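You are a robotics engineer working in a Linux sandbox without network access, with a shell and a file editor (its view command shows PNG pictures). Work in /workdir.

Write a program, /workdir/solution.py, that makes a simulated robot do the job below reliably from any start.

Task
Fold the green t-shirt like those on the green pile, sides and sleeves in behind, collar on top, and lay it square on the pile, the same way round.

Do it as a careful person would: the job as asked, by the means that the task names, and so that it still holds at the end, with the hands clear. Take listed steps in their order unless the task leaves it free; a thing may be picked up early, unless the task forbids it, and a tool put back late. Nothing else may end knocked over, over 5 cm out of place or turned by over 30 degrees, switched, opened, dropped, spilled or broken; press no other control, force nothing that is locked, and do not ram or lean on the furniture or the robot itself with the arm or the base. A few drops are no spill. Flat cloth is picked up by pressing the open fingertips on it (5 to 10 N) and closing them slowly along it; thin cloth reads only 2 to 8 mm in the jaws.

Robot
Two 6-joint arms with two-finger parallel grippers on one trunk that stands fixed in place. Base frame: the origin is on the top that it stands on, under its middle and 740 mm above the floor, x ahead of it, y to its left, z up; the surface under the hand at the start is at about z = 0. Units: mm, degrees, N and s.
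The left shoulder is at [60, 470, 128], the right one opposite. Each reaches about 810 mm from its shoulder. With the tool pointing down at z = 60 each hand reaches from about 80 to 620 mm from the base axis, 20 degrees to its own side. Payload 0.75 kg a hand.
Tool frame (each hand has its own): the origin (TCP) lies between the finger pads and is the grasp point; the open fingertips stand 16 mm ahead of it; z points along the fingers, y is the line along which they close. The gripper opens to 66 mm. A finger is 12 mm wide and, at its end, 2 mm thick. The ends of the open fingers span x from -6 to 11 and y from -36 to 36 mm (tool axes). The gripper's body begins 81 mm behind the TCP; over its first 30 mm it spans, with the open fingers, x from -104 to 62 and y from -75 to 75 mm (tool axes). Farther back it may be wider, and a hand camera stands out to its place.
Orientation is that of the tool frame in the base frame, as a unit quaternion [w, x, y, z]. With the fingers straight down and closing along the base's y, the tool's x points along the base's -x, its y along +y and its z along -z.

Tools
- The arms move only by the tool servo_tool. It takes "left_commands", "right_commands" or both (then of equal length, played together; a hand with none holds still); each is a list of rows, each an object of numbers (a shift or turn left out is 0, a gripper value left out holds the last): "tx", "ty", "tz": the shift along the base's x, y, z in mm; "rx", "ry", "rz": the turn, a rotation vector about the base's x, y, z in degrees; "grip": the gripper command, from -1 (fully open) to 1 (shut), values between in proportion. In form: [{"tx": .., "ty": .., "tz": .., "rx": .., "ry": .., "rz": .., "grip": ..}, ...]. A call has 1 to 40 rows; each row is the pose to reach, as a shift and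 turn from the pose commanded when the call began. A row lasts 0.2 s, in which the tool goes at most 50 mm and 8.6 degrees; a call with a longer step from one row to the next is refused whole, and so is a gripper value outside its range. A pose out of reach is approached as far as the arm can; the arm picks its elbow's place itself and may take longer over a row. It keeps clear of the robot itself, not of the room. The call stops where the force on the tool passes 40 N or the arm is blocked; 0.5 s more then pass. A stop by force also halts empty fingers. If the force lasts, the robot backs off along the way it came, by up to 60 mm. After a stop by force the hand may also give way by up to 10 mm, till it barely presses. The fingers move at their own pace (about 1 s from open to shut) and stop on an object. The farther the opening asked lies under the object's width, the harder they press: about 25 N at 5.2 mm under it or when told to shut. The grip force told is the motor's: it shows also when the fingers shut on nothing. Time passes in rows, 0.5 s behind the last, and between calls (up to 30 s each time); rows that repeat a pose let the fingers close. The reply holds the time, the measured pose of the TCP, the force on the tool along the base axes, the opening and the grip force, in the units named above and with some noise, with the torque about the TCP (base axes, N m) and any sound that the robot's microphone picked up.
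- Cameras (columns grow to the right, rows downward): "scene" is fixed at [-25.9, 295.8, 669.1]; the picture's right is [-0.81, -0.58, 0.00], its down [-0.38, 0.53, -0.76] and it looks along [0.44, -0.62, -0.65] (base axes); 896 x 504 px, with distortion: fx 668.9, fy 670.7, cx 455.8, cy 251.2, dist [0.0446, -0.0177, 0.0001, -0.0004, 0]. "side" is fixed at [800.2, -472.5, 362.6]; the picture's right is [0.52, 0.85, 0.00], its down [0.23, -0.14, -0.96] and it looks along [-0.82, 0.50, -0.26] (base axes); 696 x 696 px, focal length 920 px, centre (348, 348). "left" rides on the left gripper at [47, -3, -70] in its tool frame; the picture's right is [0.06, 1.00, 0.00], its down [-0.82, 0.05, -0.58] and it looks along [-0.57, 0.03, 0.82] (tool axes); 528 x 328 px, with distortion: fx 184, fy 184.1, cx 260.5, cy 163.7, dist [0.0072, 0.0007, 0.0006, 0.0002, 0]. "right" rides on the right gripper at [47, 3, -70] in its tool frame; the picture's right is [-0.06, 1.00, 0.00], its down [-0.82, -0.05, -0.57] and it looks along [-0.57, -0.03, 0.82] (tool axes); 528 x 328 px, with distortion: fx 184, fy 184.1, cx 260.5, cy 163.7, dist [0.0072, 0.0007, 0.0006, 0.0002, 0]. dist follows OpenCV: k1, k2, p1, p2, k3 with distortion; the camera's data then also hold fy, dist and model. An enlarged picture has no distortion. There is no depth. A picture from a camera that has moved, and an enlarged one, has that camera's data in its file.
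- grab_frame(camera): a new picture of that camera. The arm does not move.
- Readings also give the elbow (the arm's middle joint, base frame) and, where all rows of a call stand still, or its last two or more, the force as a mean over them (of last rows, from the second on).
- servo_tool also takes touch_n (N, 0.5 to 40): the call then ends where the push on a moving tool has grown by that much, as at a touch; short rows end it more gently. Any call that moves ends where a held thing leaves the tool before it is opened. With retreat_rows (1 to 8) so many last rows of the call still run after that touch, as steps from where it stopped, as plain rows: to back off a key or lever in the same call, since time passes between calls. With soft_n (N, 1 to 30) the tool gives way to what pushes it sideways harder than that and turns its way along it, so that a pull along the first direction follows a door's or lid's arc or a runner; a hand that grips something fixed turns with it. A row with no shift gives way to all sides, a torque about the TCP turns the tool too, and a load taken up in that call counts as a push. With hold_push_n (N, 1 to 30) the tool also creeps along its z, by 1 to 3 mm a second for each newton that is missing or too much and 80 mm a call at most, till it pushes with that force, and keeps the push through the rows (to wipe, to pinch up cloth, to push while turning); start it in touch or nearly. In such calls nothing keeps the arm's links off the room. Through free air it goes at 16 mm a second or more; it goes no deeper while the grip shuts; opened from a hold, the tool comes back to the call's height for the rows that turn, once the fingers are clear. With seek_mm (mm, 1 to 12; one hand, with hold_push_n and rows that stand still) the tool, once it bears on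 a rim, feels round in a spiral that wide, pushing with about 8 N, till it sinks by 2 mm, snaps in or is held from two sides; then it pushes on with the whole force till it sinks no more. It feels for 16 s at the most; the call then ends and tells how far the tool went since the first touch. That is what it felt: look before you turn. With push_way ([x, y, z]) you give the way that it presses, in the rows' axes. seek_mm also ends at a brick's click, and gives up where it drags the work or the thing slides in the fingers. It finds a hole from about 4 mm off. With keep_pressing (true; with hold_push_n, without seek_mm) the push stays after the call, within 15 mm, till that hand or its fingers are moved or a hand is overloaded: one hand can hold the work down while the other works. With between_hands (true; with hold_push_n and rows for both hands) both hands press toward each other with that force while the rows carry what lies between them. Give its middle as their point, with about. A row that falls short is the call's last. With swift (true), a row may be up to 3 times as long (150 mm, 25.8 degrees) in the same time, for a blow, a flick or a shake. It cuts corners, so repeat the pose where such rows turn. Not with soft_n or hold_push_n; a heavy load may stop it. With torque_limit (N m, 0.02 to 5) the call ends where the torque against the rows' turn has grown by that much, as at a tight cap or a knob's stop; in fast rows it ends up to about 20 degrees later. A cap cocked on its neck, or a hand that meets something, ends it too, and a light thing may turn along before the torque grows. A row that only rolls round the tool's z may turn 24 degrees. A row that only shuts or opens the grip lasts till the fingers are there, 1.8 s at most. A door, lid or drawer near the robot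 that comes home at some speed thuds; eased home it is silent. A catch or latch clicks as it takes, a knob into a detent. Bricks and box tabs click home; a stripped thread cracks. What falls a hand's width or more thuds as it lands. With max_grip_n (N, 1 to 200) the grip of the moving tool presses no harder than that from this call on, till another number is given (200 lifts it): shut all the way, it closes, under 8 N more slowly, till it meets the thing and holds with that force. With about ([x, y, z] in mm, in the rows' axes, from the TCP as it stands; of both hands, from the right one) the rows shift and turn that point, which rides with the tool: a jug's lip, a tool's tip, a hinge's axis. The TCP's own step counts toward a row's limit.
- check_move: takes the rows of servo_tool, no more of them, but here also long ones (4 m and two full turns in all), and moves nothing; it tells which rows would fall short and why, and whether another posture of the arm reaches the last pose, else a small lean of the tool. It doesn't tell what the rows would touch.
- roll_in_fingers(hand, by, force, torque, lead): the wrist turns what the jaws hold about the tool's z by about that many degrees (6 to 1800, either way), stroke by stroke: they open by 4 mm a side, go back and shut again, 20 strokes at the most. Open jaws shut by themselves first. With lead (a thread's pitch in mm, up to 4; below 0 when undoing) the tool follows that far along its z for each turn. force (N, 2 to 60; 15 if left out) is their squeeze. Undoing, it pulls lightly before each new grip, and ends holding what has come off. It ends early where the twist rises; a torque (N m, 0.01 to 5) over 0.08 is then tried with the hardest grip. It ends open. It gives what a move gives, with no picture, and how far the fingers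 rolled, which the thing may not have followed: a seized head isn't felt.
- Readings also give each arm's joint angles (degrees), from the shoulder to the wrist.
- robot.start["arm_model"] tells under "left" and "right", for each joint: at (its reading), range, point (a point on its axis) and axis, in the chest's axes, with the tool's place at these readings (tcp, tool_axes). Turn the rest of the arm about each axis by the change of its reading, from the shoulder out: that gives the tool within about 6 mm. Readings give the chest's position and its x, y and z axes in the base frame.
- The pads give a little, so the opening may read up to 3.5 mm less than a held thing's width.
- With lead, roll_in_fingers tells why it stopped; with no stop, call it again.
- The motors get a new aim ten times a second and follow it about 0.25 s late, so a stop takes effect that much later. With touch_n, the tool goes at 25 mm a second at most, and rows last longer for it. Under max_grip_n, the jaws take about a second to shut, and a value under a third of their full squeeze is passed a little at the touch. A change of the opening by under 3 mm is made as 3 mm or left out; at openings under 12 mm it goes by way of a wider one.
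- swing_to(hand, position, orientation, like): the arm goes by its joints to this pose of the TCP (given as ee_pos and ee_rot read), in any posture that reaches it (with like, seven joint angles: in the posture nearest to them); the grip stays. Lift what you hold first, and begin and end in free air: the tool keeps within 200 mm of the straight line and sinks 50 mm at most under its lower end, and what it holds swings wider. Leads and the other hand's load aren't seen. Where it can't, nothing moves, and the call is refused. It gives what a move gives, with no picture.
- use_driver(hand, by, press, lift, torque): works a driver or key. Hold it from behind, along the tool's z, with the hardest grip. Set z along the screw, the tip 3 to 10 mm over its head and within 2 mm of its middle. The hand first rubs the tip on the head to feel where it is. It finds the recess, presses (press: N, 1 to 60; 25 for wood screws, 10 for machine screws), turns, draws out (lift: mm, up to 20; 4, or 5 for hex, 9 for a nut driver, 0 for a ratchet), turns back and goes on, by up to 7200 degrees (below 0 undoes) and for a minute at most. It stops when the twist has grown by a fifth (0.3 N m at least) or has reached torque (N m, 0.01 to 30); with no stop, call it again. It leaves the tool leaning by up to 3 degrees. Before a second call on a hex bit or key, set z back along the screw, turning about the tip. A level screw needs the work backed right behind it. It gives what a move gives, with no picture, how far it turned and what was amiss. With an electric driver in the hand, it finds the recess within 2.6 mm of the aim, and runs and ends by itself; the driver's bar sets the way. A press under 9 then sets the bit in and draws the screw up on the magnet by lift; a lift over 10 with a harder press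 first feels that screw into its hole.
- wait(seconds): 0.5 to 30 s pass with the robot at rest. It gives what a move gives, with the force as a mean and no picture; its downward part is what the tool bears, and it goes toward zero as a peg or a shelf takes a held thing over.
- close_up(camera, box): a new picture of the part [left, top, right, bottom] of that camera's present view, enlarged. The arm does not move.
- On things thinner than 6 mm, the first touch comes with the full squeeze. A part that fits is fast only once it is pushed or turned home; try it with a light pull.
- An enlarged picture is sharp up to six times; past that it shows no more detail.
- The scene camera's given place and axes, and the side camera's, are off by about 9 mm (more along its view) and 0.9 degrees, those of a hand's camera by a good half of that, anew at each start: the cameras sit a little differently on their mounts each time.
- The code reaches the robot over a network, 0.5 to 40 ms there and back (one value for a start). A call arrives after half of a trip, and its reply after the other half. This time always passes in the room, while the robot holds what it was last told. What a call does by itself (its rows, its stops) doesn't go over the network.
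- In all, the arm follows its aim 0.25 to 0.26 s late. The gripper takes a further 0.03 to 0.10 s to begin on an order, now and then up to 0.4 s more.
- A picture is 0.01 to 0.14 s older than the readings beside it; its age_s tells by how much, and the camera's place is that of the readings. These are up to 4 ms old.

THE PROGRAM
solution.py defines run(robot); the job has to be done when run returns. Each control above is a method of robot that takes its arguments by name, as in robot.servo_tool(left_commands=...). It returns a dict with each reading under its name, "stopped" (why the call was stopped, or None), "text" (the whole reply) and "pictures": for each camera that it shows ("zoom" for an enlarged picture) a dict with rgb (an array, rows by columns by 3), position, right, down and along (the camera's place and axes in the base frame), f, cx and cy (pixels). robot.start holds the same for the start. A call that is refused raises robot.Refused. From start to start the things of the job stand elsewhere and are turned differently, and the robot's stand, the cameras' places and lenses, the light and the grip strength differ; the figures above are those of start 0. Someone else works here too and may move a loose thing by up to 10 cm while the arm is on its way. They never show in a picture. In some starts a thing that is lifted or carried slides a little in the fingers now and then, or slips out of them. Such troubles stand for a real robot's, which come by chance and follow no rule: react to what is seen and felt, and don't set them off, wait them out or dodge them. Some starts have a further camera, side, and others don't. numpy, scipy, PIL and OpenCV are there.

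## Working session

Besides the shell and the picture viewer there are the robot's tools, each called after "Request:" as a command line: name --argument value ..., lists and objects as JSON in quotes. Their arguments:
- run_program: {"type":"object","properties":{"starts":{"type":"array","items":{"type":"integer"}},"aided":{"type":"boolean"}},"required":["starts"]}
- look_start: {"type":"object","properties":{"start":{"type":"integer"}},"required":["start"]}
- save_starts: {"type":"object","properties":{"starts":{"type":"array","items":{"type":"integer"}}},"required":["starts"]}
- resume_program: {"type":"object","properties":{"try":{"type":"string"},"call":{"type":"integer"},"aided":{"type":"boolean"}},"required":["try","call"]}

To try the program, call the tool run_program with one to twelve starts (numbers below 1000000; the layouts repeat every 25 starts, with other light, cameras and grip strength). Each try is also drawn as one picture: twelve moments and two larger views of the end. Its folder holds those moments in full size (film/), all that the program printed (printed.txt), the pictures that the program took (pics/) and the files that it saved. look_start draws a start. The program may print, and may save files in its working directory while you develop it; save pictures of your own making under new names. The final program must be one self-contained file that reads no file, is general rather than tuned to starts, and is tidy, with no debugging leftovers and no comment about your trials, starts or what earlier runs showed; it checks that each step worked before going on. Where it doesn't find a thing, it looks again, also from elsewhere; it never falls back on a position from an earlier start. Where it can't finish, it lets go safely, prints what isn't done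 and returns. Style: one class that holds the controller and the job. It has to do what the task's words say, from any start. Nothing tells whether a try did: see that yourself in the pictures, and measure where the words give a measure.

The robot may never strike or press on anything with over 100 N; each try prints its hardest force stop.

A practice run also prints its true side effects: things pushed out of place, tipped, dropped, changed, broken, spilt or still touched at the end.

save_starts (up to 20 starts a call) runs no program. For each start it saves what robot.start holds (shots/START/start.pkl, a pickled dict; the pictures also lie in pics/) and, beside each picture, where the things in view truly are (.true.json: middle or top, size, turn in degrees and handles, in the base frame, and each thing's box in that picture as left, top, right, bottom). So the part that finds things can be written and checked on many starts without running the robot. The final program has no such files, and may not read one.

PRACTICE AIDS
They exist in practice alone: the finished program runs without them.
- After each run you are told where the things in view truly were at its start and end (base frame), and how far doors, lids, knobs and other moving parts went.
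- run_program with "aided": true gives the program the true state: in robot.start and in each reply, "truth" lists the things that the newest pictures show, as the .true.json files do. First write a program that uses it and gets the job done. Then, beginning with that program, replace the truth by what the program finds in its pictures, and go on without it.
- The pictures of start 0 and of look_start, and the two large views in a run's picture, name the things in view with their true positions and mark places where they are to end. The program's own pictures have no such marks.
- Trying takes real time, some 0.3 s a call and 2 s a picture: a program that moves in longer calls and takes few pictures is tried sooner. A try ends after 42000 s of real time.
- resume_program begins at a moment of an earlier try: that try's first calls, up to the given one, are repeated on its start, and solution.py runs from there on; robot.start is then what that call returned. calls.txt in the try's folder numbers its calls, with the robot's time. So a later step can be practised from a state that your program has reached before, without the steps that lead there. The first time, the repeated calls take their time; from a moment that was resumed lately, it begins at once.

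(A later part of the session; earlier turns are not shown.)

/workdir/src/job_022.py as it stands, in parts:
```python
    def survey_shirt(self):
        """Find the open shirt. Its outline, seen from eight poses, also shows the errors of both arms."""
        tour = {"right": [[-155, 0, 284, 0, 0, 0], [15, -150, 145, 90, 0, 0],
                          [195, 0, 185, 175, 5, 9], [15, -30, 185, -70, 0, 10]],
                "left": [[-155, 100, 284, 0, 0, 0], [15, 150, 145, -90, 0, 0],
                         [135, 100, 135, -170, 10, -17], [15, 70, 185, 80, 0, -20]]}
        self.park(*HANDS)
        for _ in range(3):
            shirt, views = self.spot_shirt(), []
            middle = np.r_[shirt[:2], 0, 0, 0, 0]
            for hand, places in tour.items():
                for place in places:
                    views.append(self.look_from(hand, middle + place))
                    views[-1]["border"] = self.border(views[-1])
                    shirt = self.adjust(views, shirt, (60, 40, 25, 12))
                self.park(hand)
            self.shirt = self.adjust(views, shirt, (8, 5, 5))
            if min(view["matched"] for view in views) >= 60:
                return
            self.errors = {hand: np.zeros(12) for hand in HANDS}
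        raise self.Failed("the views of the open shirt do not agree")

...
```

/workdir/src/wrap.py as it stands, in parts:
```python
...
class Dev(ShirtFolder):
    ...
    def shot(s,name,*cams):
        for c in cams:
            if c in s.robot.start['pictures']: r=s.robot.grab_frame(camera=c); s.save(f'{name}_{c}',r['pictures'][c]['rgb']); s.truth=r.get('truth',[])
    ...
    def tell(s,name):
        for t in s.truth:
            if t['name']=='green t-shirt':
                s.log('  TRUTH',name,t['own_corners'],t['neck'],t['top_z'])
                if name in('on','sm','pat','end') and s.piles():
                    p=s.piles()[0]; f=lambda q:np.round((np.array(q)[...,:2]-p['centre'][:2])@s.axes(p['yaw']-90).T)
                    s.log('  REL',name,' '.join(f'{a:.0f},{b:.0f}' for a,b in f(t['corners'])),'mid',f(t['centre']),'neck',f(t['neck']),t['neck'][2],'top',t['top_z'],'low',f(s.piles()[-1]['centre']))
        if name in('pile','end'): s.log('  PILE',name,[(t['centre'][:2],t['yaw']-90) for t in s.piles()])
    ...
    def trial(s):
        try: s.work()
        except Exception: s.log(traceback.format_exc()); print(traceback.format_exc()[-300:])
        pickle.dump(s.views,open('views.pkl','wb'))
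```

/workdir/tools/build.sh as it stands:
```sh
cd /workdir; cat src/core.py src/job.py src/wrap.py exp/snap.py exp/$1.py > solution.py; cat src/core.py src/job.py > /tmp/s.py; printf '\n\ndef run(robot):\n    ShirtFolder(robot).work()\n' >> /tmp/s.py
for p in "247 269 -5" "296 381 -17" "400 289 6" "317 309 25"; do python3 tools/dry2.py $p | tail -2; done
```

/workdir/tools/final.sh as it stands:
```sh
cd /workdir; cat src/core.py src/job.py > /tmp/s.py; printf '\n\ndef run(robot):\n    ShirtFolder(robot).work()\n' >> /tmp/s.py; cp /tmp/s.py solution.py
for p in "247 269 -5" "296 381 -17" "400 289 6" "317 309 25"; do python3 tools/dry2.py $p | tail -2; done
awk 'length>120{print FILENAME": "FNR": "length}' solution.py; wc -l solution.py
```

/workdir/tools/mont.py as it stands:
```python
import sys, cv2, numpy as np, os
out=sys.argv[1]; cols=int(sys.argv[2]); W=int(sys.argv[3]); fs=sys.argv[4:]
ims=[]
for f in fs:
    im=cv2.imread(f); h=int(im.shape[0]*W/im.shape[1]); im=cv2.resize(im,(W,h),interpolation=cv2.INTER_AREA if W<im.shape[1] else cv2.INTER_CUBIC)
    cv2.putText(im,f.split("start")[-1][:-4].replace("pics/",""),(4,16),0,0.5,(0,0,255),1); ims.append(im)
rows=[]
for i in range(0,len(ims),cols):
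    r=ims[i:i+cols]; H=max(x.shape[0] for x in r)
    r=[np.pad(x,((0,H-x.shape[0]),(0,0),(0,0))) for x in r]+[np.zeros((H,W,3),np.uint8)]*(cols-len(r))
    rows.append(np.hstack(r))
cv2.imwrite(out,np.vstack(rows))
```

View /workdir/view/h.jpg

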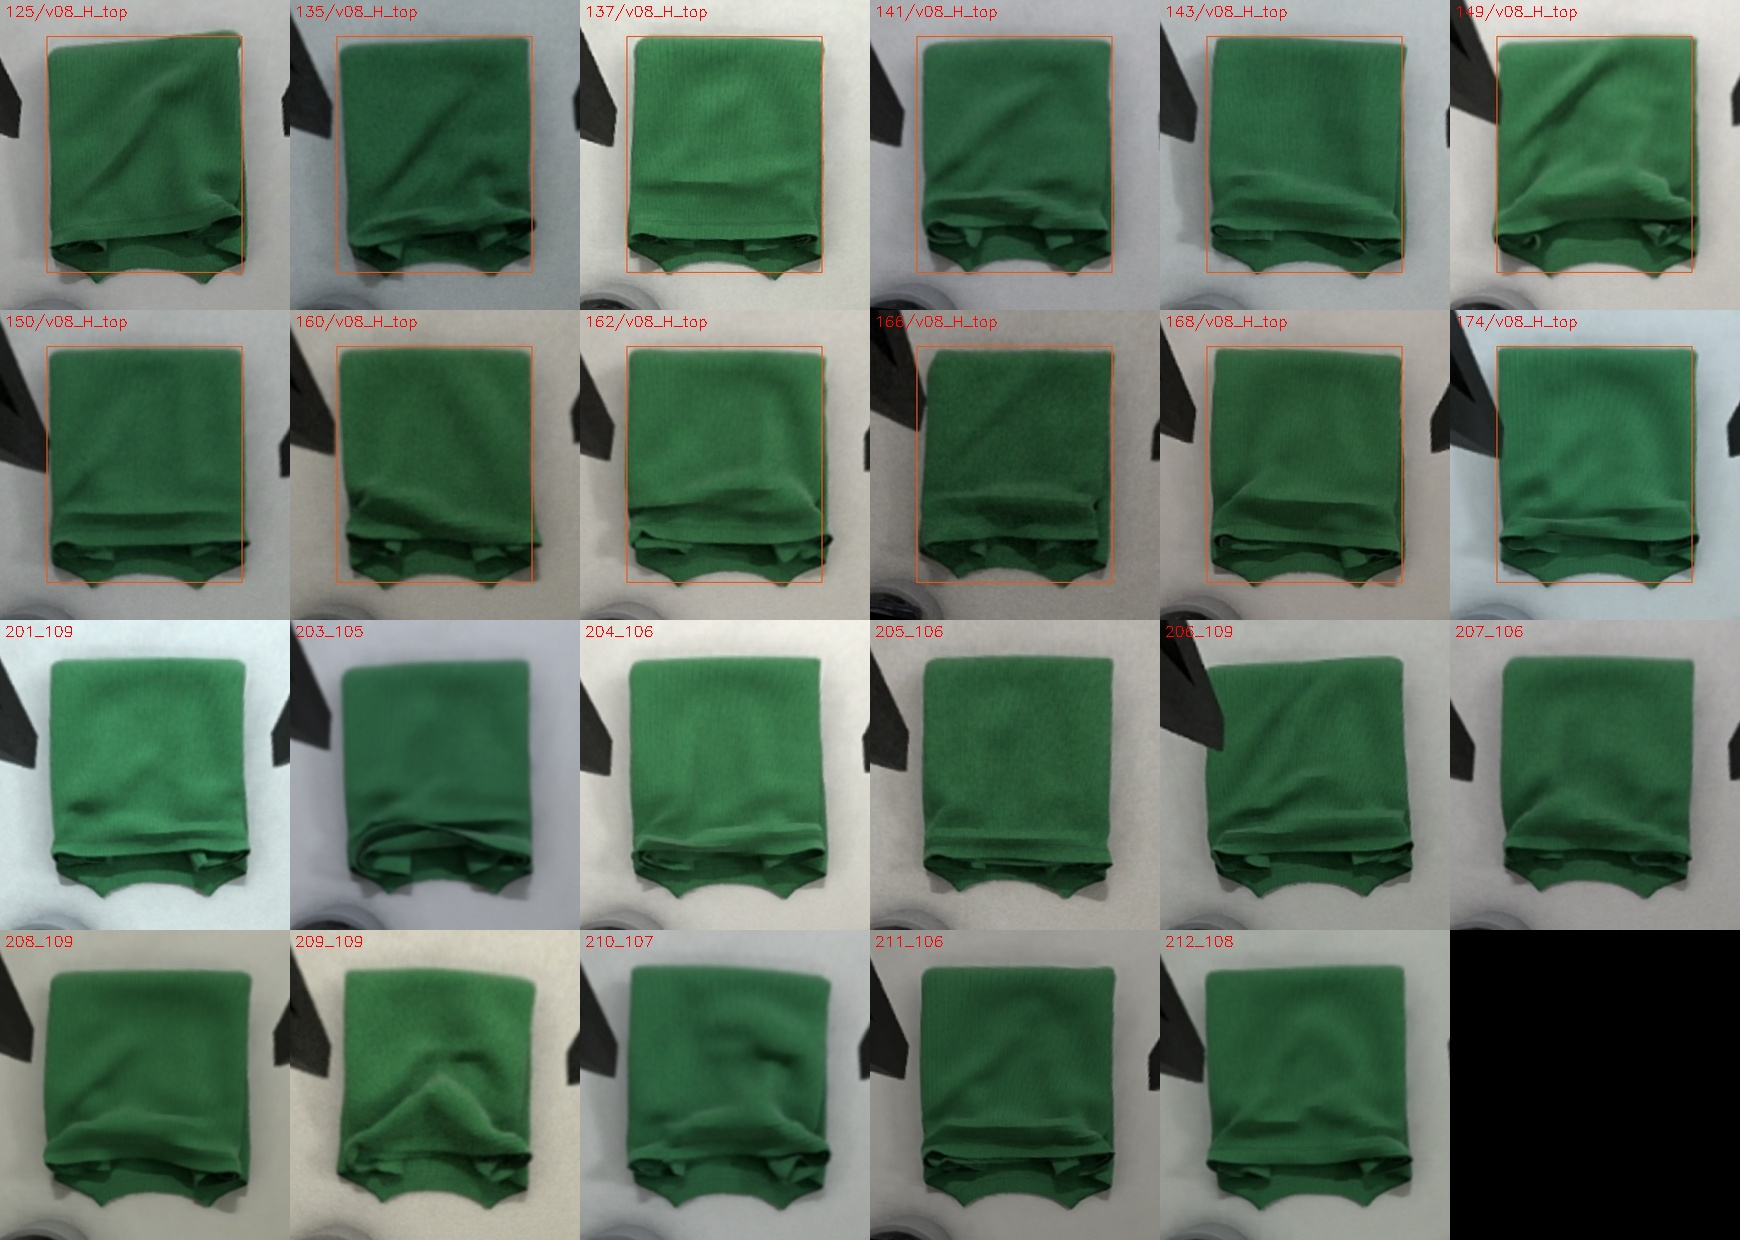

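```bash
cd /workdir && cp solution.py src/final_023.py && sed -i 's/self.Failed/RuntimeError/' src/wrap.py && cat > exp/e20.py <<'E'
class W(V):
    hem=False
    def carry_hem(s,b,least): s.hem=True; return super().carry_hem(b,least)
    def shut(s,*a):
        r=super().shut(*a)
        if s.hem: s.shot('pinch','left','right','side'); s.tell('pinch')
        return r
    def let_go(s,shift):
        if s.hem: s.shot('end','left','right','side'); s.tell('held')
        super().let_go(shift)
        if s.hem: s.shot('off','left','right','side'); s.tell('off')
    def turn_round(s): raise RuntimeError('stop')
def run(robot):
    W(robot).trial()
E
bash tools/build.sh e20
```

```text
The shirt lies folded on the pile.
The shirt lies folded on the pile.
The shirt lies folded on the pile.
The shirt lies folded on the pile.
```

Request:
run_program --starts '[203,205]' --aided true

```text
start 203: the program ran to its end; ended at 135 s after 98 calls; force stops 0; side effects: none; picture: runs/025_start203/film.png
truly, at the start (base frame, mm): green t-shirt middle [279.0, -100.0, 2.0], its own corners (two of the hem, then the upper outer ends) [[510.0, 67.0, 2.0], [511.0, -266.0, 2.0], [164.0, -352.0, 3.0], [164.0, 153.0, 3.0]], the middle of its top edge [76.0, -100.0, 2.0], 100% lying open; folded green t-shirt middle [350.0, 247.0, 31.0], turned 94.0 degrees; folded green t-shirt middle [348.0, 253.0, 10.0], turned 92.0 degrees
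truly, at the end (base frame, mm): green t-shirt middle [193.0, -95.0, 12.0], its own corners (two of the hem, then the upper outer ends) [[93.0, -66.0, 6.0], [89.0, -112.0, 8.0], [158.0, -36.0, 11.0], [169.0, -137.0, 14.0]], the middle of its top edge [81.0, -99.0, 2.0], 27% lying open; folded green t-shirt middle [350.0, 247.0, 31.0], turned 94.0 degrees; folded green t-shirt middle [348.0, 253.0, 10.0], turned 92.0 degrees
Stopped: stop. Not done: turning it round, laying it on the pile.

start 205: the program ran to its end; ended at 136 s after 98 calls; force stops 0; side effects: none; picture: runs/025_start205/film.png
truly, at the start (base frame, mm): green t-shirt middle [279.0, -100.0, 2.0], its own corners (two of the hem, then the upper outer ends) [[510.0, 67.0, 2.0], [510.0, -266.0, 2.0], [164.0, -352.0, 3.0], [164.0, 152.0, 3.0]], the middle of its top edge [76.0, -100.0, 2.0], 100% lying open; folded green t-shirt middle [359.0, 378.0, 31.0], turned 93.0 degrees; folded green t-shirt middle [358.0, 385.0, 10.0], turned 91.0 degrees
truly, at the end (base frame, mm): green t-shirt middle [197.0, -101.0, 12.0], its own corners (two of the hem, then the upper outer ends) [[101.0, -77.0, 10.0], [90.0, -137.0, 21.0], [159.0, -38.0, 13.0], [175.0, -167.0, 11.0]], the middle of its top edge [82.0, -104.0, 2.0], 27% lying open; folded green t-shirt middle [359.0, 378.0, 31.0], turned 93.0 degrees; folded green t-shirt middle [358.0, 385.0, 10.0], turned 91.0 degrees
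Stopped: stop. Not done: turning it round, laying it on the pile.
```

```bash
cd /workdir && for n in 203 205; do grep -A22 "^STRIP" runs/025_start$n/log.txt | tail -13 | cut -c1-230; grep -E "^shirt|^BOX H" runs/025_start$n/log.txt | cut -c1-100; done; python3 tools/mont.py view/m.jpg 4 450 $(for n in 203 205; do ls runs/025_start$n/v*_{pinch,end,off}_{left,right}.jpg runs/025_start$n/v*_H_top.jpg runs/025_start$n/v*_R_top.jpg; done)
```

```text
t=109.8 n=3 r want [ 504.8 -156.9    6.    90.7   -0.3   26. ] err [ 0.5 -0.9 -0.7 -0.2  0.4  0.2] F [1.1, 0.0, 1.8] w 38.0 0.0 j [ 26  55 -79] 
t=117.1 n=10 l want [487.2 -24.4   6.  -89.3   0.4 -33. ] err [ 6.  -1.7  2.1  0.6  1.1 -1.6] F [5.4, -4.0, 8.4] w 6.5 3.8 j [ 33  55 -61] 
t=117.1 n=10 r want [ 488.8 -157.1    6.    90.7   -0.3   26. ] err [ 5.8  1.5 -2.7 -0.4  1.2  1.2] F [5.1, 1.6, 9.1] w 2.8 33.6 j [ 28  52 -81] 
  TRUTH pinch [[501.0, -41.0, 23.0], [510.0, -112.0, 15.0], [167.0, -38.0, 21.0], [173.0, -135.0, 18.0]] [82.0, -99.0, 2.0] 25.0
t=118.5 n=2 l want [459.9 -24.8  46.1 -89.3  -0.5 -32.4] err [ -1.9   0.8 -18.4   0.3  -0.6   0.6] F [6.7, -6.2, -1.9] w 2.6 33.1 j [ 31  57 -57] 
t=118.5 n=2 r want [ 461.7 -157.6   46.2   90.6   -1.2   25.9] err [ -1.7  -0.2 -10.2   0.1  -1.   -0.2] F [4.1, 2.4, -2.3] w 2.8 33.0 j [ 26  56 -77] 
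t=122.0 n=14 l want [113.9 -30.7  18.  -89.3 -11.7 -25.1] err [ 2.6 -1.1  4.   0.2  0.9 -0.5] F [2.6, -1.5, 2.1] w 2.5 32.9 j [ 31  36 -32] 
t=122.0 n=14 r want [ 115.5 -163.4   18.    90.7  -12.3   24.9] err [1.2 1.7 5.6 0.1 0.6 0.4] F [1.1, 0.1, 2.1] w 2.8 32.6 j [ 40  32 -59] 
  TRUTH held [[101.0, -67.0, 22.0], [104.0, -123.0, 39.0], [156.0, -36.0, 11.0], [168.0, -137.0, 14.0]] [80.0, -98.0, 2.0] 39.0
t=124.3 n=6 l want [ 91.9 -31.   34.  -89.3 -11.7 -25.1] err [ 1.5 -0.1 -8.3  0.1  0.6  0.6] F [0.7, -4.7, -1.6] w 35.5 0.0 j [ 28  37 -27] 
t=124.3 n=6 r want [  93.5 -163.6   34.    90.7  -12.3   24.9] err [ 1.1  1.2  1.4  0.4  0.2 -0.1] F [1.8, 3.6, -1.1] w 35.8 0.1 j [ 36  33 -51] 
t=125.2 n=2 l want [ 91.9 -31.   84.  -89.3 -11.7 -25.1] err [-1.7  3.2 -7.2  0.5 -0.   1. ] F [0.4, 0.9, -2.7] w 35.5 0.0 j [ 25  45 -22] 
t=125.2 n=2 r want [  93.5 -163.6   84.    90.7  -12.3   24.9] err [-1.8 -4.6 -4.8 -0.5 -0.  -0.9] F [1.6, -0.5, -2.5] w 35.8 0.1 j [ 27  42 -39] 
shirt [ 285.1  -98.6   -0.1 -209.     0.  -211.6   25.  -218.5   42.  -225.6   51.3 -211.8   70.3 -1
BOX H [183.5 -90.6] 0.7 L 230.0 W 179.0 fill 0.933 collar -10.4 top 41.0
t=111.2 n=3 r want [ 514.6 -164.9    6.    91.9   -0.9   26. ] err [-0.4 -0.4  0.7 -0.1  0.1  0.1] F [1.5, 0.7, 2.8] w 38.0 0.1 j [ 31  58 -79] 
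t=118.6 n=10 l want [494.1 -30.2   6.  -88.1   1.1 -33. ] err [ 3.9 -2.8  1.3  0.2  0.6 -1.2] F [4.3, -2.4, 8.6] w 2.3 12.1 j [ 30  58 -60] 
t=118.6 n=10 r want [ 498.6 -165.5    6.    91.9   -0.9   26. ] err [ 4.5  1.6 -4.  -0.2  0.9  1. ] F [5.5, 1.6, 7.4] w 2.6 11.3 j [ 33  55 -80] 
  TRUTH pinch [[511.0, -56.0, 21.0], [514.0, -128.0, 8.0], [169.0, -41.0, 24.0], [179.0, -167.0, 13.0]] [85.0, -104.0, 2.0] 24.0
t=119.6 n=2 l want [466.1 -30.9  47.3 -88.1   0.2 -32.4] err [ -1.6  -1.5 -19.4  -0.3  -1.1   0.7] F [7.1, -6.6, -1.0] w 2.3 11.8 j [ 28  60 -57] 
t=119.6 n=2 r want [ 470.4 -166.3   47.3   92.    -1.8   25.9] err [ -2.7  -1.8 -10.9   0.1  -0.7  -0.4] F [4.8, 2.2, -1.2] w 2.6 12.0 j [ 31  59 -77] 
t=122.9 n=14 l want [110.2 -40.7  18.  -88.1 -11.2 -25.4] err [ 2.1 -2.   4.  -0.8  0.6 -0.2] F [1.1, -0.9, 1.0] w 2.3 12.5 j [ 28  38 -31] 
t=122.9 n=14 r want [ 114.7 -176.    18.    91.9  -12.8   24.6] err [ 1.9 -0.4  6.5  0.   0.8  0.4] F [1.0, 1.2, 2.4] w 2.6 11.3 j [ 44  34 -60] 
  TRUTH held [[103.0, -77.0, 25.0], [109.0, -147.0, 46.0], [158.0, -38.0, 12.0], [174.0, -167.0, 10.0]] [81.0, -105.0, 2.0] 46.0
t=125.2 n=6 l want [ 88.2 -41.5  34.  -88.1 -11.2 -25.4] err [  0.9   0.3 -10.6  -0.2   0.1   0.9] F [1.1, -5.6, -2.5] w 36.3 0.0 j [ 26  38 -27] 
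t=125.2 n=6 r want [  92.7 -176.7   34.    91.9  -12.8   24.6] err [ 1.6  0.   1.9 -0.1  0.6  0.1] F [2.1, 3.2, -2.0] w 35.6 0.1 j [ 41  34 -50] 
t=126.2 n=2 l want [ 88.2 -41.5  84.  -88.1 -11.2 -25.4] err [-0.8  4.  -4.9  0.1  0.1  1.1] F [0.5, 0.4, -3.3] w 36.3 0.1 j [ 22  46 -21] 
t=126.2 n=2 r want [  92.7 -176.7   84.    91.9  -12.8   24.6] err [-4.8 -4.9 -4.8  0.3 -0.8 -1. ] F [0.5, -0.3, -4.0] w 35.6 0.2 j [ 33  45 -40] 
shirt [ 284.8 -103.     0.  -210.1   -0.  -212.8   24.5 -219.1   41.4 -226.8   53.1 -213.2   70.5 -1
BOX H [186.6 -98.1] 1.9 L 236.0 W 181.0 fill 0.933 collar -9.7 top 43.0
```

View /workdir/view/m.jpg

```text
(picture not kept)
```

```bash
cd /workdir && bash tools/final.sh && cmp solution.py src/final_023.py && echo same
```

```text
The shirt lies folded on the pile.
The shirt lies folded on the pile.
The shirt lies folded on the pile.
The shirt lies folded on the pile.
892 solution.py
same
```

Request:
run_program --starts '[213,214,215,216,217,218,219,220,221,222,223,224]'

```text
start 213: the program ran to its end; ended at 245 s after 154 calls; force stops 0; side effects: none; picture: runs/026_start213/film.png
truly, at the start (base frame, mm): green t-shirt middle [279.0, -100.0, 2.0], its own corners (two of the hem, then the upper outer ends) [[510.0, 67.0, 2.0], [510.0, -266.0, 2.0], [164.0, -352.0, 3.0], [164.0, 152.0, 3.0]], the middle of its top edge [76.0, -100.0, 2.0], 100% lying open; folded green t-shirt middle [296.0, 381.0, 31.0], turned 72.0 degrees; folded green t-shirt middle [301.0, 388.0, 10.0], turned 70.0 degrees
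truly, at the end (base frame, mm): green t-shirt middle [302.0, 380.0, 54.0], its own corners (two of the hem, then the upper outer ends) [[224.0, 387.0, 51.0], [222.0, 438.0, 47.0], [277.0, 366.0, 47.0], [292.0, 414.0, 51.0]], the middle of its top edge [197.0, 409.0, 44.0], 29% lying open; folded green t-shirt middle [291.0, 382.0, 31.0], turned 74.0 degrees
The shirt lies folded on the pile.

start 214: the program ran to its end; ended at 234 s after 151 calls; force stops 0; side effects: none; picture: runs/026_start214/film.png
truly, at the start (base frame, mm): green t-shirt middle [279.0, -100.0, 2.0], its own corners (two of the hem, then the upper outer ends) [[510.0, 67.0, 2.0], [510.0, -266.0, 2.0], [164.0, -352.0, 3.0], [164.0, 152.0, 3.0]], the middle of its top edge [76.0, -100.0, 2.0], 100% lying open; folded green t-shirt middle [314.0, 266.0, 31.0], turned 88.0 degrees; folded green t-shirt middle [316.0, 277.0, 10.0], turned 85.0 degrees
truly, at the end (base frame, mm): green t-shirt middle [326.0, 273.0, 54.0], its own corners (two of the hem, then the upper outer ends) [[218.0, 226.0, 43.0], [233.0, 314.0, 47.0], [313.0, 246.0, 47.0], [312.0, 307.0, 50.0]], the middle of its top edge [219.0, 273.0, 43.0], 28% lying open; folded green t-shirt middle [313.0, 272.0, 31.0], turned 89.0 degrees; folded green t-shirt middle [314.0, 274.0, 10.0], turned 86.0 degrees
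The shirt lies folded on the pile.

start 215: the program ran to its end; ended at 238 s after 154 calls; force stops 0; side effects: none; picture: runs/026_start215/film.png
truly, at the start (base frame, mm): green t-shirt middle [279.0, -100.0, 2.0], its own corners (two of the hem, then the upper outer ends) [[510.0, 67.0, 2.0], [510.0, -266.0, 2.0], [164.0, -352.0, 3.0], [164.0, 152.0, 3.0]], the middle of its top edge [76.0, -100.0, 2.0], 100% lying open; folded green t-shirt middle [287.0, 329.0, 31.0], turned 74.0 degrees; folded green t-shirt middle [292.0, 337.0, 10.0], turned 72.0 degrees
truly, at the end (base frame, mm): green t-shirt middle [290.0, 330.0, 53.0], its own corners (two of the hem, then the upper outer ends) [[193.0, 350.0, 47.0], [207.0, 401.0, 46.0], [248.0, 293.0, 52.0], [313.0, 378.0, 55.0]], the middle of its top edge [198.0, 373.0, 61.0], 26% lying open; folded green t-shirt middle [287.0, 325.0, 31.0], turned 74.0 degrees; folded green t-shirt middle [287.0, 327.0, 10.0], turned 72.0 degrees
The shirt lies folded on the pile.

start 216: the program ran to its end; ended at 235 s after 154 calls; force stops 0; side effects: none; picture: runs/026_start216/film.png
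truly, at the start (base frame, mm): green t-shirt middle [279.0, -100.0, 2.0], its own corners (two of the hem, then the upper outer ends) [[510.0, 67.0, 2.0], [510.0, -266.0, 2.0], [164.0, -352.0, 3.0], [164.0, 152.0, 3.0]], the middle of its top edge [76.0, -100.0, 2.0], 100% lying open; folded green t-shirt middle [376.0, 331.0, 31.0], turned 108.0 degrees; folded green t-shirt middle [374.0, 336.0, 10.0], turned 106.0 degrees
truly, at the end (base frame, mm): green t-shirt middle [380.0, 338.0, 54.0], its own corners (two of the hem, then the upper outer ends) [[294.0, 269.0, 45.0], [282.0, 346.0, 47.0], [371.0, 297.0, 47.0], [360.0, 372.0, 53.0]], the middle of its top edge [277.0, 308.0, 44.0], 28% lying open; folded green t-shirt middle [373.0, 330.0, 10.0], turned 104.0 degrees
The shirt lies folded on the pile.

start 217: the program ran to its end; ended at 237 s after 151 calls; force stops 0; side effects: none; picture: runs/026_start217/film.png
truly, at the start (base frame, mm): green t-shirt middle [279.0, -100.0, 2.0], its own corners (two of the hem, then the upper outer ends) [[510.0, 67.0, 2.0], [511.0, -266.0, 2.0], [164.0, -352.0, 3.0], [164.0, 153.0, 3.0]], the middle of its top edge [76.0, -100.0, 2.0], 100% lying open; folded green t-shirt middle [360.0, 307.0, 31.0], turned 96.0 degrees; folded green t-shirt middle [358.0, 311.0, 10.0], turned 94.0 degrees
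truly, at the end (base frame, mm): green t-shirt middle [370.0, 318.0, 53.0], its own corners (two of the hem, then the upper outer ends) [[278.0, 255.0, 46.0], [267.0, 343.0, 56.0], [357.0, 270.0, 48.0], [351.0, 357.0, 54.0]], the middle of its top edge [260.0, 299.0, 44.0], 28% lying open; folded green t-shirt middle [363.0, 311.0, 31.0], turned 95.0 degrees; folded green t-shirt middle [359.0, 308.0, 10.0], turned 95.0 degrees
The shirt lies folded on the pile.

start 218: the program ran to its end; ended at 235 s after 151 calls; force stops 0; side effects: none; picture: runs/026_start218/film.png
truly, at the start (base frame, mm): green t-shirt middle [279.0, -100.0, 2.0], its own corners (two of the hem, then the upper outer ends) [[510.0, 67.0, 2.0], [510.0, -266.0, 2.0], [164.0, -352.0, 3.0], [164.0, 152.0, 3.0]], the middle of its top edge [76.0, -100.0, 2.0], 100% lying open; folded green t-shirt middle [400.0, 289.0, 31.0], turned 96.0 degrees; folded green t-shirt middle [398.0, 293.0, 10.0], turned 94.0 degrees
truly, at the end (base frame, mm): green t-shirt middle [400.0, 295.0, 54.0], its own corners (two of the hem, then the upper outer ends) [[303.0, 267.0, 49.0], [301.0, 312.0, 47.0], [379.0, 236.0, 51.0], [388.0, 323.0, 53.0]], the middle of its top edge [293.0, 277.0, 48.0], 25% lying open; folded green t-shirt middle [399.0, 293.0, 31.0], turned 95.0 degrees; folded green t-shirt middle [395.0, 291.0, 10.0], turned 94.0 degrees
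The shirt lies folded on the pile.

start 219: the program ran to its end; ended at 242 s after 154 calls; force stops 0; side effects: none; picture: runs/026_start219/film.png
truly, at the start (base frame, mm): green t-shirt middle [279.0, -100.0, 2.0], its own corners (two of the hem, then the upper outer ends) [[510.0, 67.0, 2.0], [511.0, -266.0, 2.0], [164.0, -352.0, 3.0], [164.0, 153.0, 3.0]], the middle of its top edge [76.0, -100.0, 2.0], 100% lying open; folded green t-shirt middle [350.0, 352.0, 31.0], turned 58.0 degrees; folded green t-shirt middle [357.0, 354.0, 10.0], turned 55.0 degrees
truly, at the end (base frame, mm): green t-shirt middle [342.0, 346.0, 53.0], its own corners (two of the hem, then the upper outer ends) [[249.0, 371.0, 50.0], [280.0, 417.0, 52.0], [302.0, 331.0, 47.0], [349.0, 379.0, 51.0]], the middle of its top edge [249.0, 400.0, 43.0], 28% lying open; folded green t-shirt middle [334.0, 349.0, 31.0], turned 56.0 degrees; folded green t-shirt middle [336.0, 345.0, 10.0], turned 55.0 degrees
The shirt lies folded on the pile.

start 220: the program ran to its end; ended at 240 s after 151 calls; force stops 0; side effects: none; picture: runs/026_start220/film.png
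truly, at the start (base frame, mm): green t-shirt middle [279.0, -100.0, 2.0], its own corners (two of the hem, then the upper outer ends) [[510.0, 67.0, 2.0], [511.0, -266.0, 2.0], [164.0, -352.0, 3.0], [164.0, 153.0, 3.0]], the middle of its top edge [76.0, -100.0, 2.0], 100% lying open; folded green t-shirt middle [320.0, 260.0, 31.0], turned 87.0 degrees; folded green t-shirt middle [322.0, 271.0, 10.0], turned 84.0 degrees
truly, at the end (base frame, mm): green t-shirt middle [326.0, 271.0, 53.0], its own corners (two of the hem, then the upper outer ends) [[225.0, 232.0, 56.0], [236.0, 304.0, 49.0], [294.0, 227.0, 50.0], [310.0, 323.0, 55.0]], the middle of its top edge [219.0, 278.0, 43.0], 28% lying open; folded green t-shirt middle [319.0, 261.0, 31.0], turned 86.0 degrees; folded green t-shirt middle [319.0, 266.0, 10.0], turned 86.0 degrees
The shirt lies folded on the pile.

start 221: the program ran to its end; ended at 245 s after 151 calls; force stops 0; side effects: none; picture: runs/026_start221/film.png
truly, at the start (base frame, mm): green t-shirt middle [279.0, -100.0, 2.0], its own corners (two of the hem, then the upper outer ends) [[510.0, 67.0, 2.0], [510.0, -266.0, 2.0], [164.0, -352.0, 3.0], [164.0, 152.0, 3.0]], the middle of its top edge [76.0, -100.0, 2.0], 100% lying open; folded green t-shirt middle [261.0, 280.0, 31.0], turned 80.0 degrees; folded green t-shirt middle [265.0, 292.0, 10.0], turned 77.0 degrees
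truly, at the end (base frame, mm): green t-shirt middle [263.0, 276.0, 53.0], its own corners (two of the hem, then the upper outer ends) [[154.0, 272.0, 50.0], [167.0, 345.0, 55.0], [235.0, 242.0, 51.0], [269.0, 273.0, 62.0]], the middle of its top edge [158.0, 296.0, 48.0], 27% lying open; folded green t-shirt middle [257.0, 276.0, 31.0], turned 77.0 degrees; folded green t-shirt middle [258.0, 282.0, 10.0], turned 76.0 degrees
The shirt lies folded on the pile.

start 222: the program ran to its end; ended at 242 s after 151 calls; force stops 0; side effects: none; picture: runs/026_start222/film.png
truly, at the start (base frame, mm): green t-shirt middle [279.0, -100.0, 2.0], its own corners (two of the hem, then the upper outer ends) [[510.0, 67.0, 2.0], [510.0, -266.0, 2.0], [164.0, -352.0, 3.0], [164.0, 152.0, 3.0]], the middle of its top edge [76.0, -100.0, 2.0], 100% lying open; folded green t-shirt middle [338.0, 300.0, 31.0], turned 92.0 degrees; folded green t-shirt middle [338.0, 307.0, 10.0], turned 90.0 degrees
truly, at the end (base frame, mm): green t-shirt middle [355.0, 301.0, 54.0], its own corners (two of the hem, then the upper outer ends) [[255.0, 248.0, 44.0], [249.0, 342.0, 50.0], [336.0, 265.0, 47.0], [364.0, 309.0, 51.0]], the middle of its top edge [253.0, 293.0, 44.0], 26% lying open; folded green t-shirt middle [340.0, 305.0, 31.0], turned 94.0 degrees; folded green t-shirt middle [338.0, 302.0, 10.0], turned 91.0 degrees
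The shirt lies folded on the pile.

start 223: the program ran to its end; ended at 235 s after 154 calls; force stops 0; side effects: none; picture: runs/026_start223/film.png
truly, at the start (base frame, mm): green t-shirt middle [279.0, -100.0, 2.0], its own corners (two of the hem, then the upper outer ends) [[510.0, 67.0, 2.0], [510.0, -266.0, 2.0], [164.0, -352.0, 3.0], [164.0, 152.0, 3.0]], the middle of its top edge [76.0, -100.0, 2.0], 100% lying open; folded green t-shirt middle [325.0, 319.0, 31.0], turned 75.0 degrees; folded green t-shirt middle [329.0, 327.0, 10.0], turned 72.0 degrees
truly, at the end (base frame, mm): green t-shirt middle [327.0, 324.0, 53.0], its own corners (two of the hem, then the upper outer ends) [[222.0, 320.0, 43.0], [243.0, 374.0, 49.0], [280.0, 283.0, 51.0], [315.0, 384.0, 59.0]], the middle of its top edge [222.0, 354.0, 43.0], 27% lying open; folded green t-shirt middle [319.0, 321.0, 31.0], turned 74.0 degrees; folded green t-shirt middle [320.0, 325.0, 10.0], turned 73.0 degrees
The shirt lies folded on the pile.

start 224: the program ran to its end; ended at 237 s after 151 calls; force stops 0; side effects: none; picture: runs/026_start224/film.png
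truly, at the start (base frame, mm): green t-shirt middle [279.0, -100.0, 2.0], its own corners (two of the hem, then the upper outer ends) [[510.0, 67.0, 2.0], [511.0, -266.0, 2.0], [164.0, -352.0, 3.0], [164.0, 153.0, 3.0]], the middle of its top edge [76.0, -100.0, 2.0], 100% lying open; folded green t-shirt middle [381.0, 242.0, 31.0], turned 80.0 degrees; folded green t-shirt middle [385.0, 255.0, 10.0], turned 78.0 degrees
truly, at the end (base frame, mm): green t-shirt middle [385.0, 250.0, 54.0], its own corners (two of the hem, then the upper outer ends) [[288.0, 224.0, 49.0], [295.0, 303.0, 45.0], [357.0, 216.0, 47.0], [386.0, 275.0, 50.0]], the middle of its top edge [279.0, 270.0, 43.0], 28% lying open; folded green t-shirt middle [380.0, 243.0, 31.0], turned 79.0 degrees; folded green t-shirt middle [380.0, 252.0, 10.0], turned 78.0 degrees
The shirt lies folded on the pile.
```

```bash
cd /workdir && ls && cmp solution.py src/final_023.py && echo same && cat tools/judge.py && ls shots | tr '\n' ' ' && ls tries 2>/dev/null | tail -30
```

```text
exp
pics
runs
shots
solution.py
src
start0
tools
view
same
# usage: judge.py RUN table ; table rows: start  homex homey  midx midy  neckx necky  pilex piley yaw
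import sys,glob,json,pickle,os,numpy as np,cv2
run_,tab=sys.argv[1:3]
exec(open('/workdir/solution.py').read())
class R: pass
def pic(p):
    d=json.load(open(p[:-4]+'.json')); d['rgb']=cv2.imread(p)[...,::-1].copy(); return d
os.makedirs('/workdir/view/j',exist_ok=True)
for row in np.loadtxt(tab,ndmin=2):
    n=int(row[0]); d=f'/workdir/runs/{run_}_start{n}'
    r=R(); r.start=pickle.load(open(f'/workdir/shots/{n}/start.pkl','rb'))
    P=[p for p in sorted(glob.glob(d+'/pics/*.png')) if '/000_' not in p]; it=iter(P)
    f=ShirtFolder(r); f.park=lambda *a:None; f.look_from=lambda h,p: f.view_of(h,pic(next(it)))
    f.survey_shirt(); f.find_pile()
    off=f.pile.middle-row[1:3]; c=row[7:9]; h=row[9]-90; A=f.axes(h)
    v=f.view_of('left',pic(P[-1])); b=f.measure(v,c,h,56)
    im=f.plan_view(v,f.grid(c+off,h+180,150,140,.5),56)[0].copy()
    cv2.rectangle(im,(280-189,300-229),(280+189,300+229),(255,80,0),1)
    cv2.imwrite(f'/workdir/view/j/start{n}.jpg',im[...,::-1])
    mid,neck=(row[3:5]-c)@A.T,(row[5:7]-c)@A.T
    print(n,'stack %.0fx%.0f (pile %.0fx%.0f) turn %4.1f'%(b.length,b.width,f.pile.length,f.pile.width,b.heading-h),'| true mid %3.0f %3.0f neck %4.0f %3.0f'%(*mid,*neck),'| pile moved %.0f'%np.linalg.norm(c-row[1:3]))
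0 1 10 11 12 13 14 15 16 17 18 19 2 20 201 202 203 204 205 206 207 208 209 21 210 211 212 22 23 24 3 4 5 6 7 8 9 
```

Request:
save_starts --starts '[213,214,215,216,217,218,219,220,221,222,223,224]'

```text
shots/213: start.pkl, pics/000_scene.true.json, pics/000_right.true.json, pics/000_left.true.json, pics/000_side.true.json
shots/214: start.pkl, pics/000_scene.true.json, pics/000_right.true.json, pics/000_left.true.json, pics/000_side.true.json
shots/215: start.pkl, pics/000_scene.true.json, pics/000_right.true.json, pics/000_left.true.json, pics/000_side.true.json
shots/216: start.pkl, pics/000_scene.true.json, pics/000_right.true.json, pics/000_left.true.json, pics/000_side.true.json
shots/217: start.pkl, pics/000_scene.true.json, pics/000_right.true.json, pics/000_left.true.json, pics/000_side.true.json
shots/218: start.pkl, pics/000_scene.true.json, pics/000_right.true.json, pics/000_left.true.json, pics/000_side.true.json
shots/219: start.pkl, pics/000_scene.true.json, pics/000_right.true.json, pics/000_left.true.json, pics/000_side.true.json
shots/220: start.pkl, pics/000_scene.true.json, pics/000_right.true.json, pics/000_left.true.json, pics/000_side.true.json
shots/221: start.pkl, pics/000_scene.true.json, pics/000_right.true.json, pics/000_left.true.json, pics/000_side.true.json
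shots/222: start.pkl, pics/000_scene.true.json, pics/000_right.true.json, pics/000_left.true.json, pics/000_side.true.json
shots/223: start.pkl, pics/000_scene.true.json, pics/000_right.true.json, pics/000_left.true.json, pics/000_side.true.json
shots/224: start.pkl, pics/000_scene.true.json, pics/000_right.true.json, pics/000_left.true.json, pics/000_side.true.json
```

```bash
cd /workdir && cat > view/t026.txt <<'E'
213 296 381 302 380 197 409 291 382 74
214 314 266 326 273 219 273 313 272 89
215 287 329 290 330 198 373 287 325 74
216 376 331 380 338 277 308 375 330 106
217 360 307 370 318 260 299 363 311 95
218 400 289 400 295 293 277 399 293 95
219 350 352 342 346 249 400 334 349 56
220 320 260 326 271 219 278 319 261 86
221 261 280 263 276 158 296 257 276 77
222 338 300 355 301 253 293 340 305 94
223 325 319 327 324 222 354 319 321 74
224 381 242 385 250 279 270 380 243 79
E
ls runs | grep ^026; python3 tools/judge.py 026 view/t026.txt && python3 tools/mont.py view/m.jpg 4 420 view/j/start21[3-9].jpg view/j/start22[0-4].jpg
```

```text
026_start213
026_start214
026_start215
026_start216
026_start217
026_start218
026_start219
026_start220
026_start221
026_start222
026_start223
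026_start224
213 stack 220x200 (pile 227x178) turn  1.0 | true mid  11   1 neck  -98   0 | pile moved 5
214 stack 218x195 (pile 224x176) turn  0.0 | true mid  13   1 neck  -94  -1 | pile moved 6
215 stack 220x189 (pile 226x177) turn -7.0 | true mid   2   6 neck  -99  22 | pile moved 4
216 stack 220x196 (pile 224x180) turn  0.0 | true mid   7   6 neck -100   6 | pile moved 1
217 stack 227x190 (pile 224x179) turn  4.5 | true mid   8   6 neck -104  -3 | pile moved 5
218 stack 222x179 (pile 222x176) turn  0.0 | true mid   1   2 neck -107  -7 | pile moved 4
219 stack 223x198 (pile 222x178) turn  0.5 | true mid   8   2 neck  -99  -5 | pile moved 16
220 stack 226x192 (pile 223x177) turn -1.0 | true mid   6  10 neck -101  10 | pile moved 1
221 stack 224x187 (pile 224x177) turn  1.0 | true mid   6   1 neck -101  -3 | pile moved 6
222 stack 220x193 (pile 224x181) turn  0.0 | true mid  15  -5 neck  -88  -6 | pile moved 5
223 stack 225x183 (pile 224x175) turn -3.5 | true mid   7   5 neck -102   5 | pile moved 6
224 stack 218x193 (pile 224x177) turn  1.0 | true mid   4   8 neck -104   7 | pile moved 1
```

View /workdir/view/m.jpg

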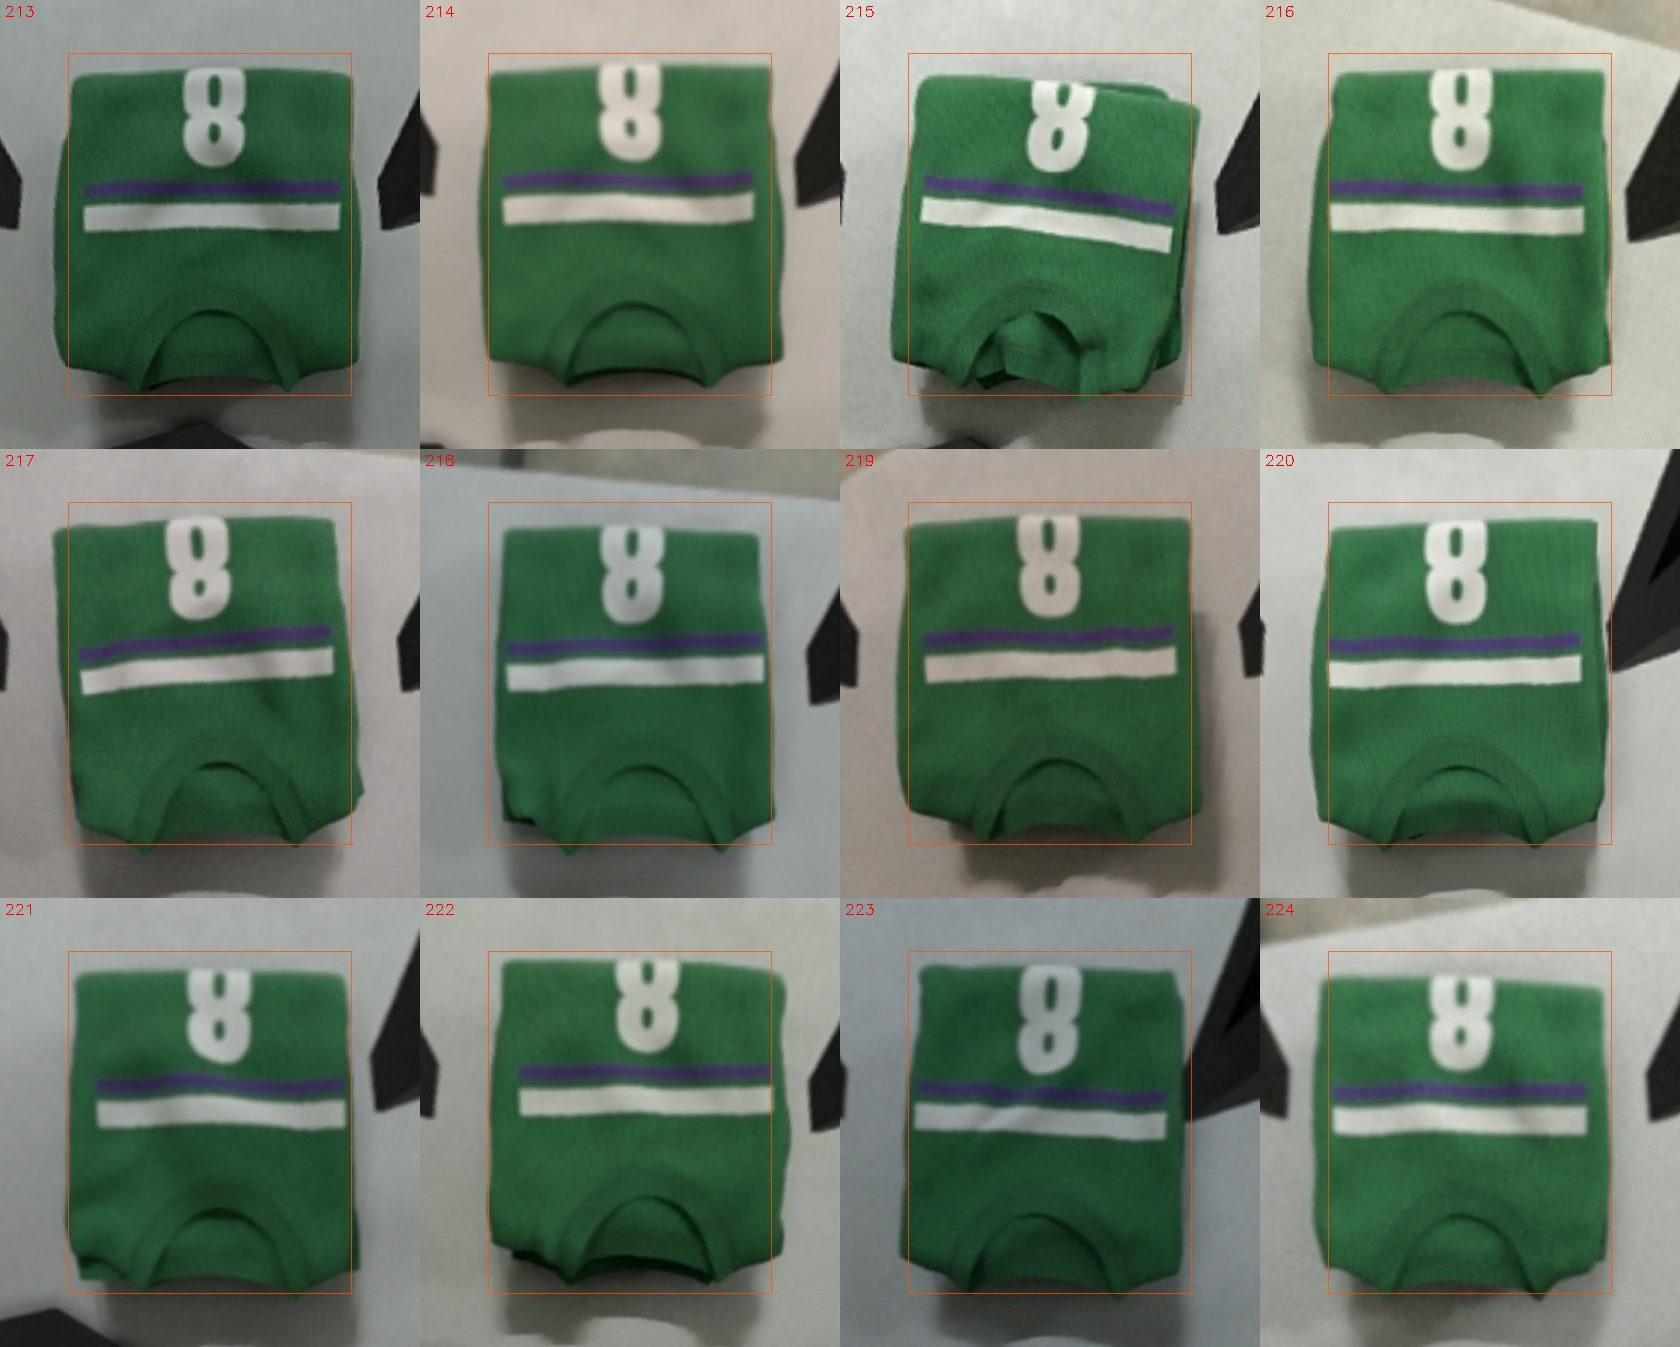

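```bash
cd /workdir && ls runs/026_start215 runs/026_start215/film && cat runs/026_start215/printed.txt && for n in 213 214 215 216 217 218 219 220 221 222 223 224; do echo "$n: $(tail -n 2 runs/026_start$n/printed.txt | tr '\n' '|')"; done; cat tools/mont.py; ls runs | tail -40 | tr '\n' ' '
```

```text
runs/026_start215:
calls.txt
film
film.png
pics
printed.txt
solution.py

runs/026_start215/film:
00_0s.png
01_23s.png
02_35s.png
03_57s.png
04_76s.png
05_90s.png
06_111s.png
07_128s.png
08_155s.png
09_184s.png
10_208s.png
11_238s.png
The shirt lies folded on the pile.
213: The shirt lies folded on the pile.|
214: The shirt lies folded on the pile.|
215: The shirt lies folded on the pile.|
216: The shirt lies folded on the pile.|
217: The shirt lies folded on the pile.|
218: The shirt lies folded on the pile.|
219: The shirt lies folded on the pile.|
220: The shirt lies folded on the pile.|
221: The shirt lies folded on the pile.|
222: The shirt lies folded on the pile.|
223: The shirt lies folded on the pile.|
224: The shirt lies folded on the pile.|
import sys, cv2, numpy as np, os
out=sys.argv[1]; cols=int(sys.argv[2]); W=int(sys.argv[3]); fs=sys.argv[4:]
ims=[]
for f in fs:
    im=cv2.imread(f); h=int(im.shape[0]*W/im.shape[1]); im=cv2.resize(im,(W,h),interpolation=cv2.INTER_AREA if W<im.shape[1] else cv2.INTER_CUBIC)
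    cv2.putText(im,f.split("start")[-1][:-4].replace("pics/",""),(4,16),0,0.5,(0,0,255),1); ims.append(im)
rows=[]
for i in range(0,len(ims),cols):
    r=ims[i:i+cols]; H=max(x.shape[0] for x in r)
    r=[np.pad(x,((0,H-x.shape[0]),(0,0),(0,0))) for x in r]+[np.zeros((H,W,3),np.uint8)]*(cols-len(r))
    rows.append(np.hstack(r))
cv2.imwrite(out,np.vstack(rows))
021_start143 021_start149 021_start150 021_start160 021_start162 021_start166 021_start168 021_start174 022_start177 022_start180 022_start181 022_start184 022_start188 022_start197 023_start201 023_start202 023_start203 023_start204 023_start205 023_start206 023_start207 023_start208 023_start209 023_start210 023_start211 023_start212 025_start203 025_start205 026_start213 026_start214 026_start215 026_start216 026_start217 026_start218 026_start219 026_start220 026_start221 026_start222 026_start223 026_start224 
```

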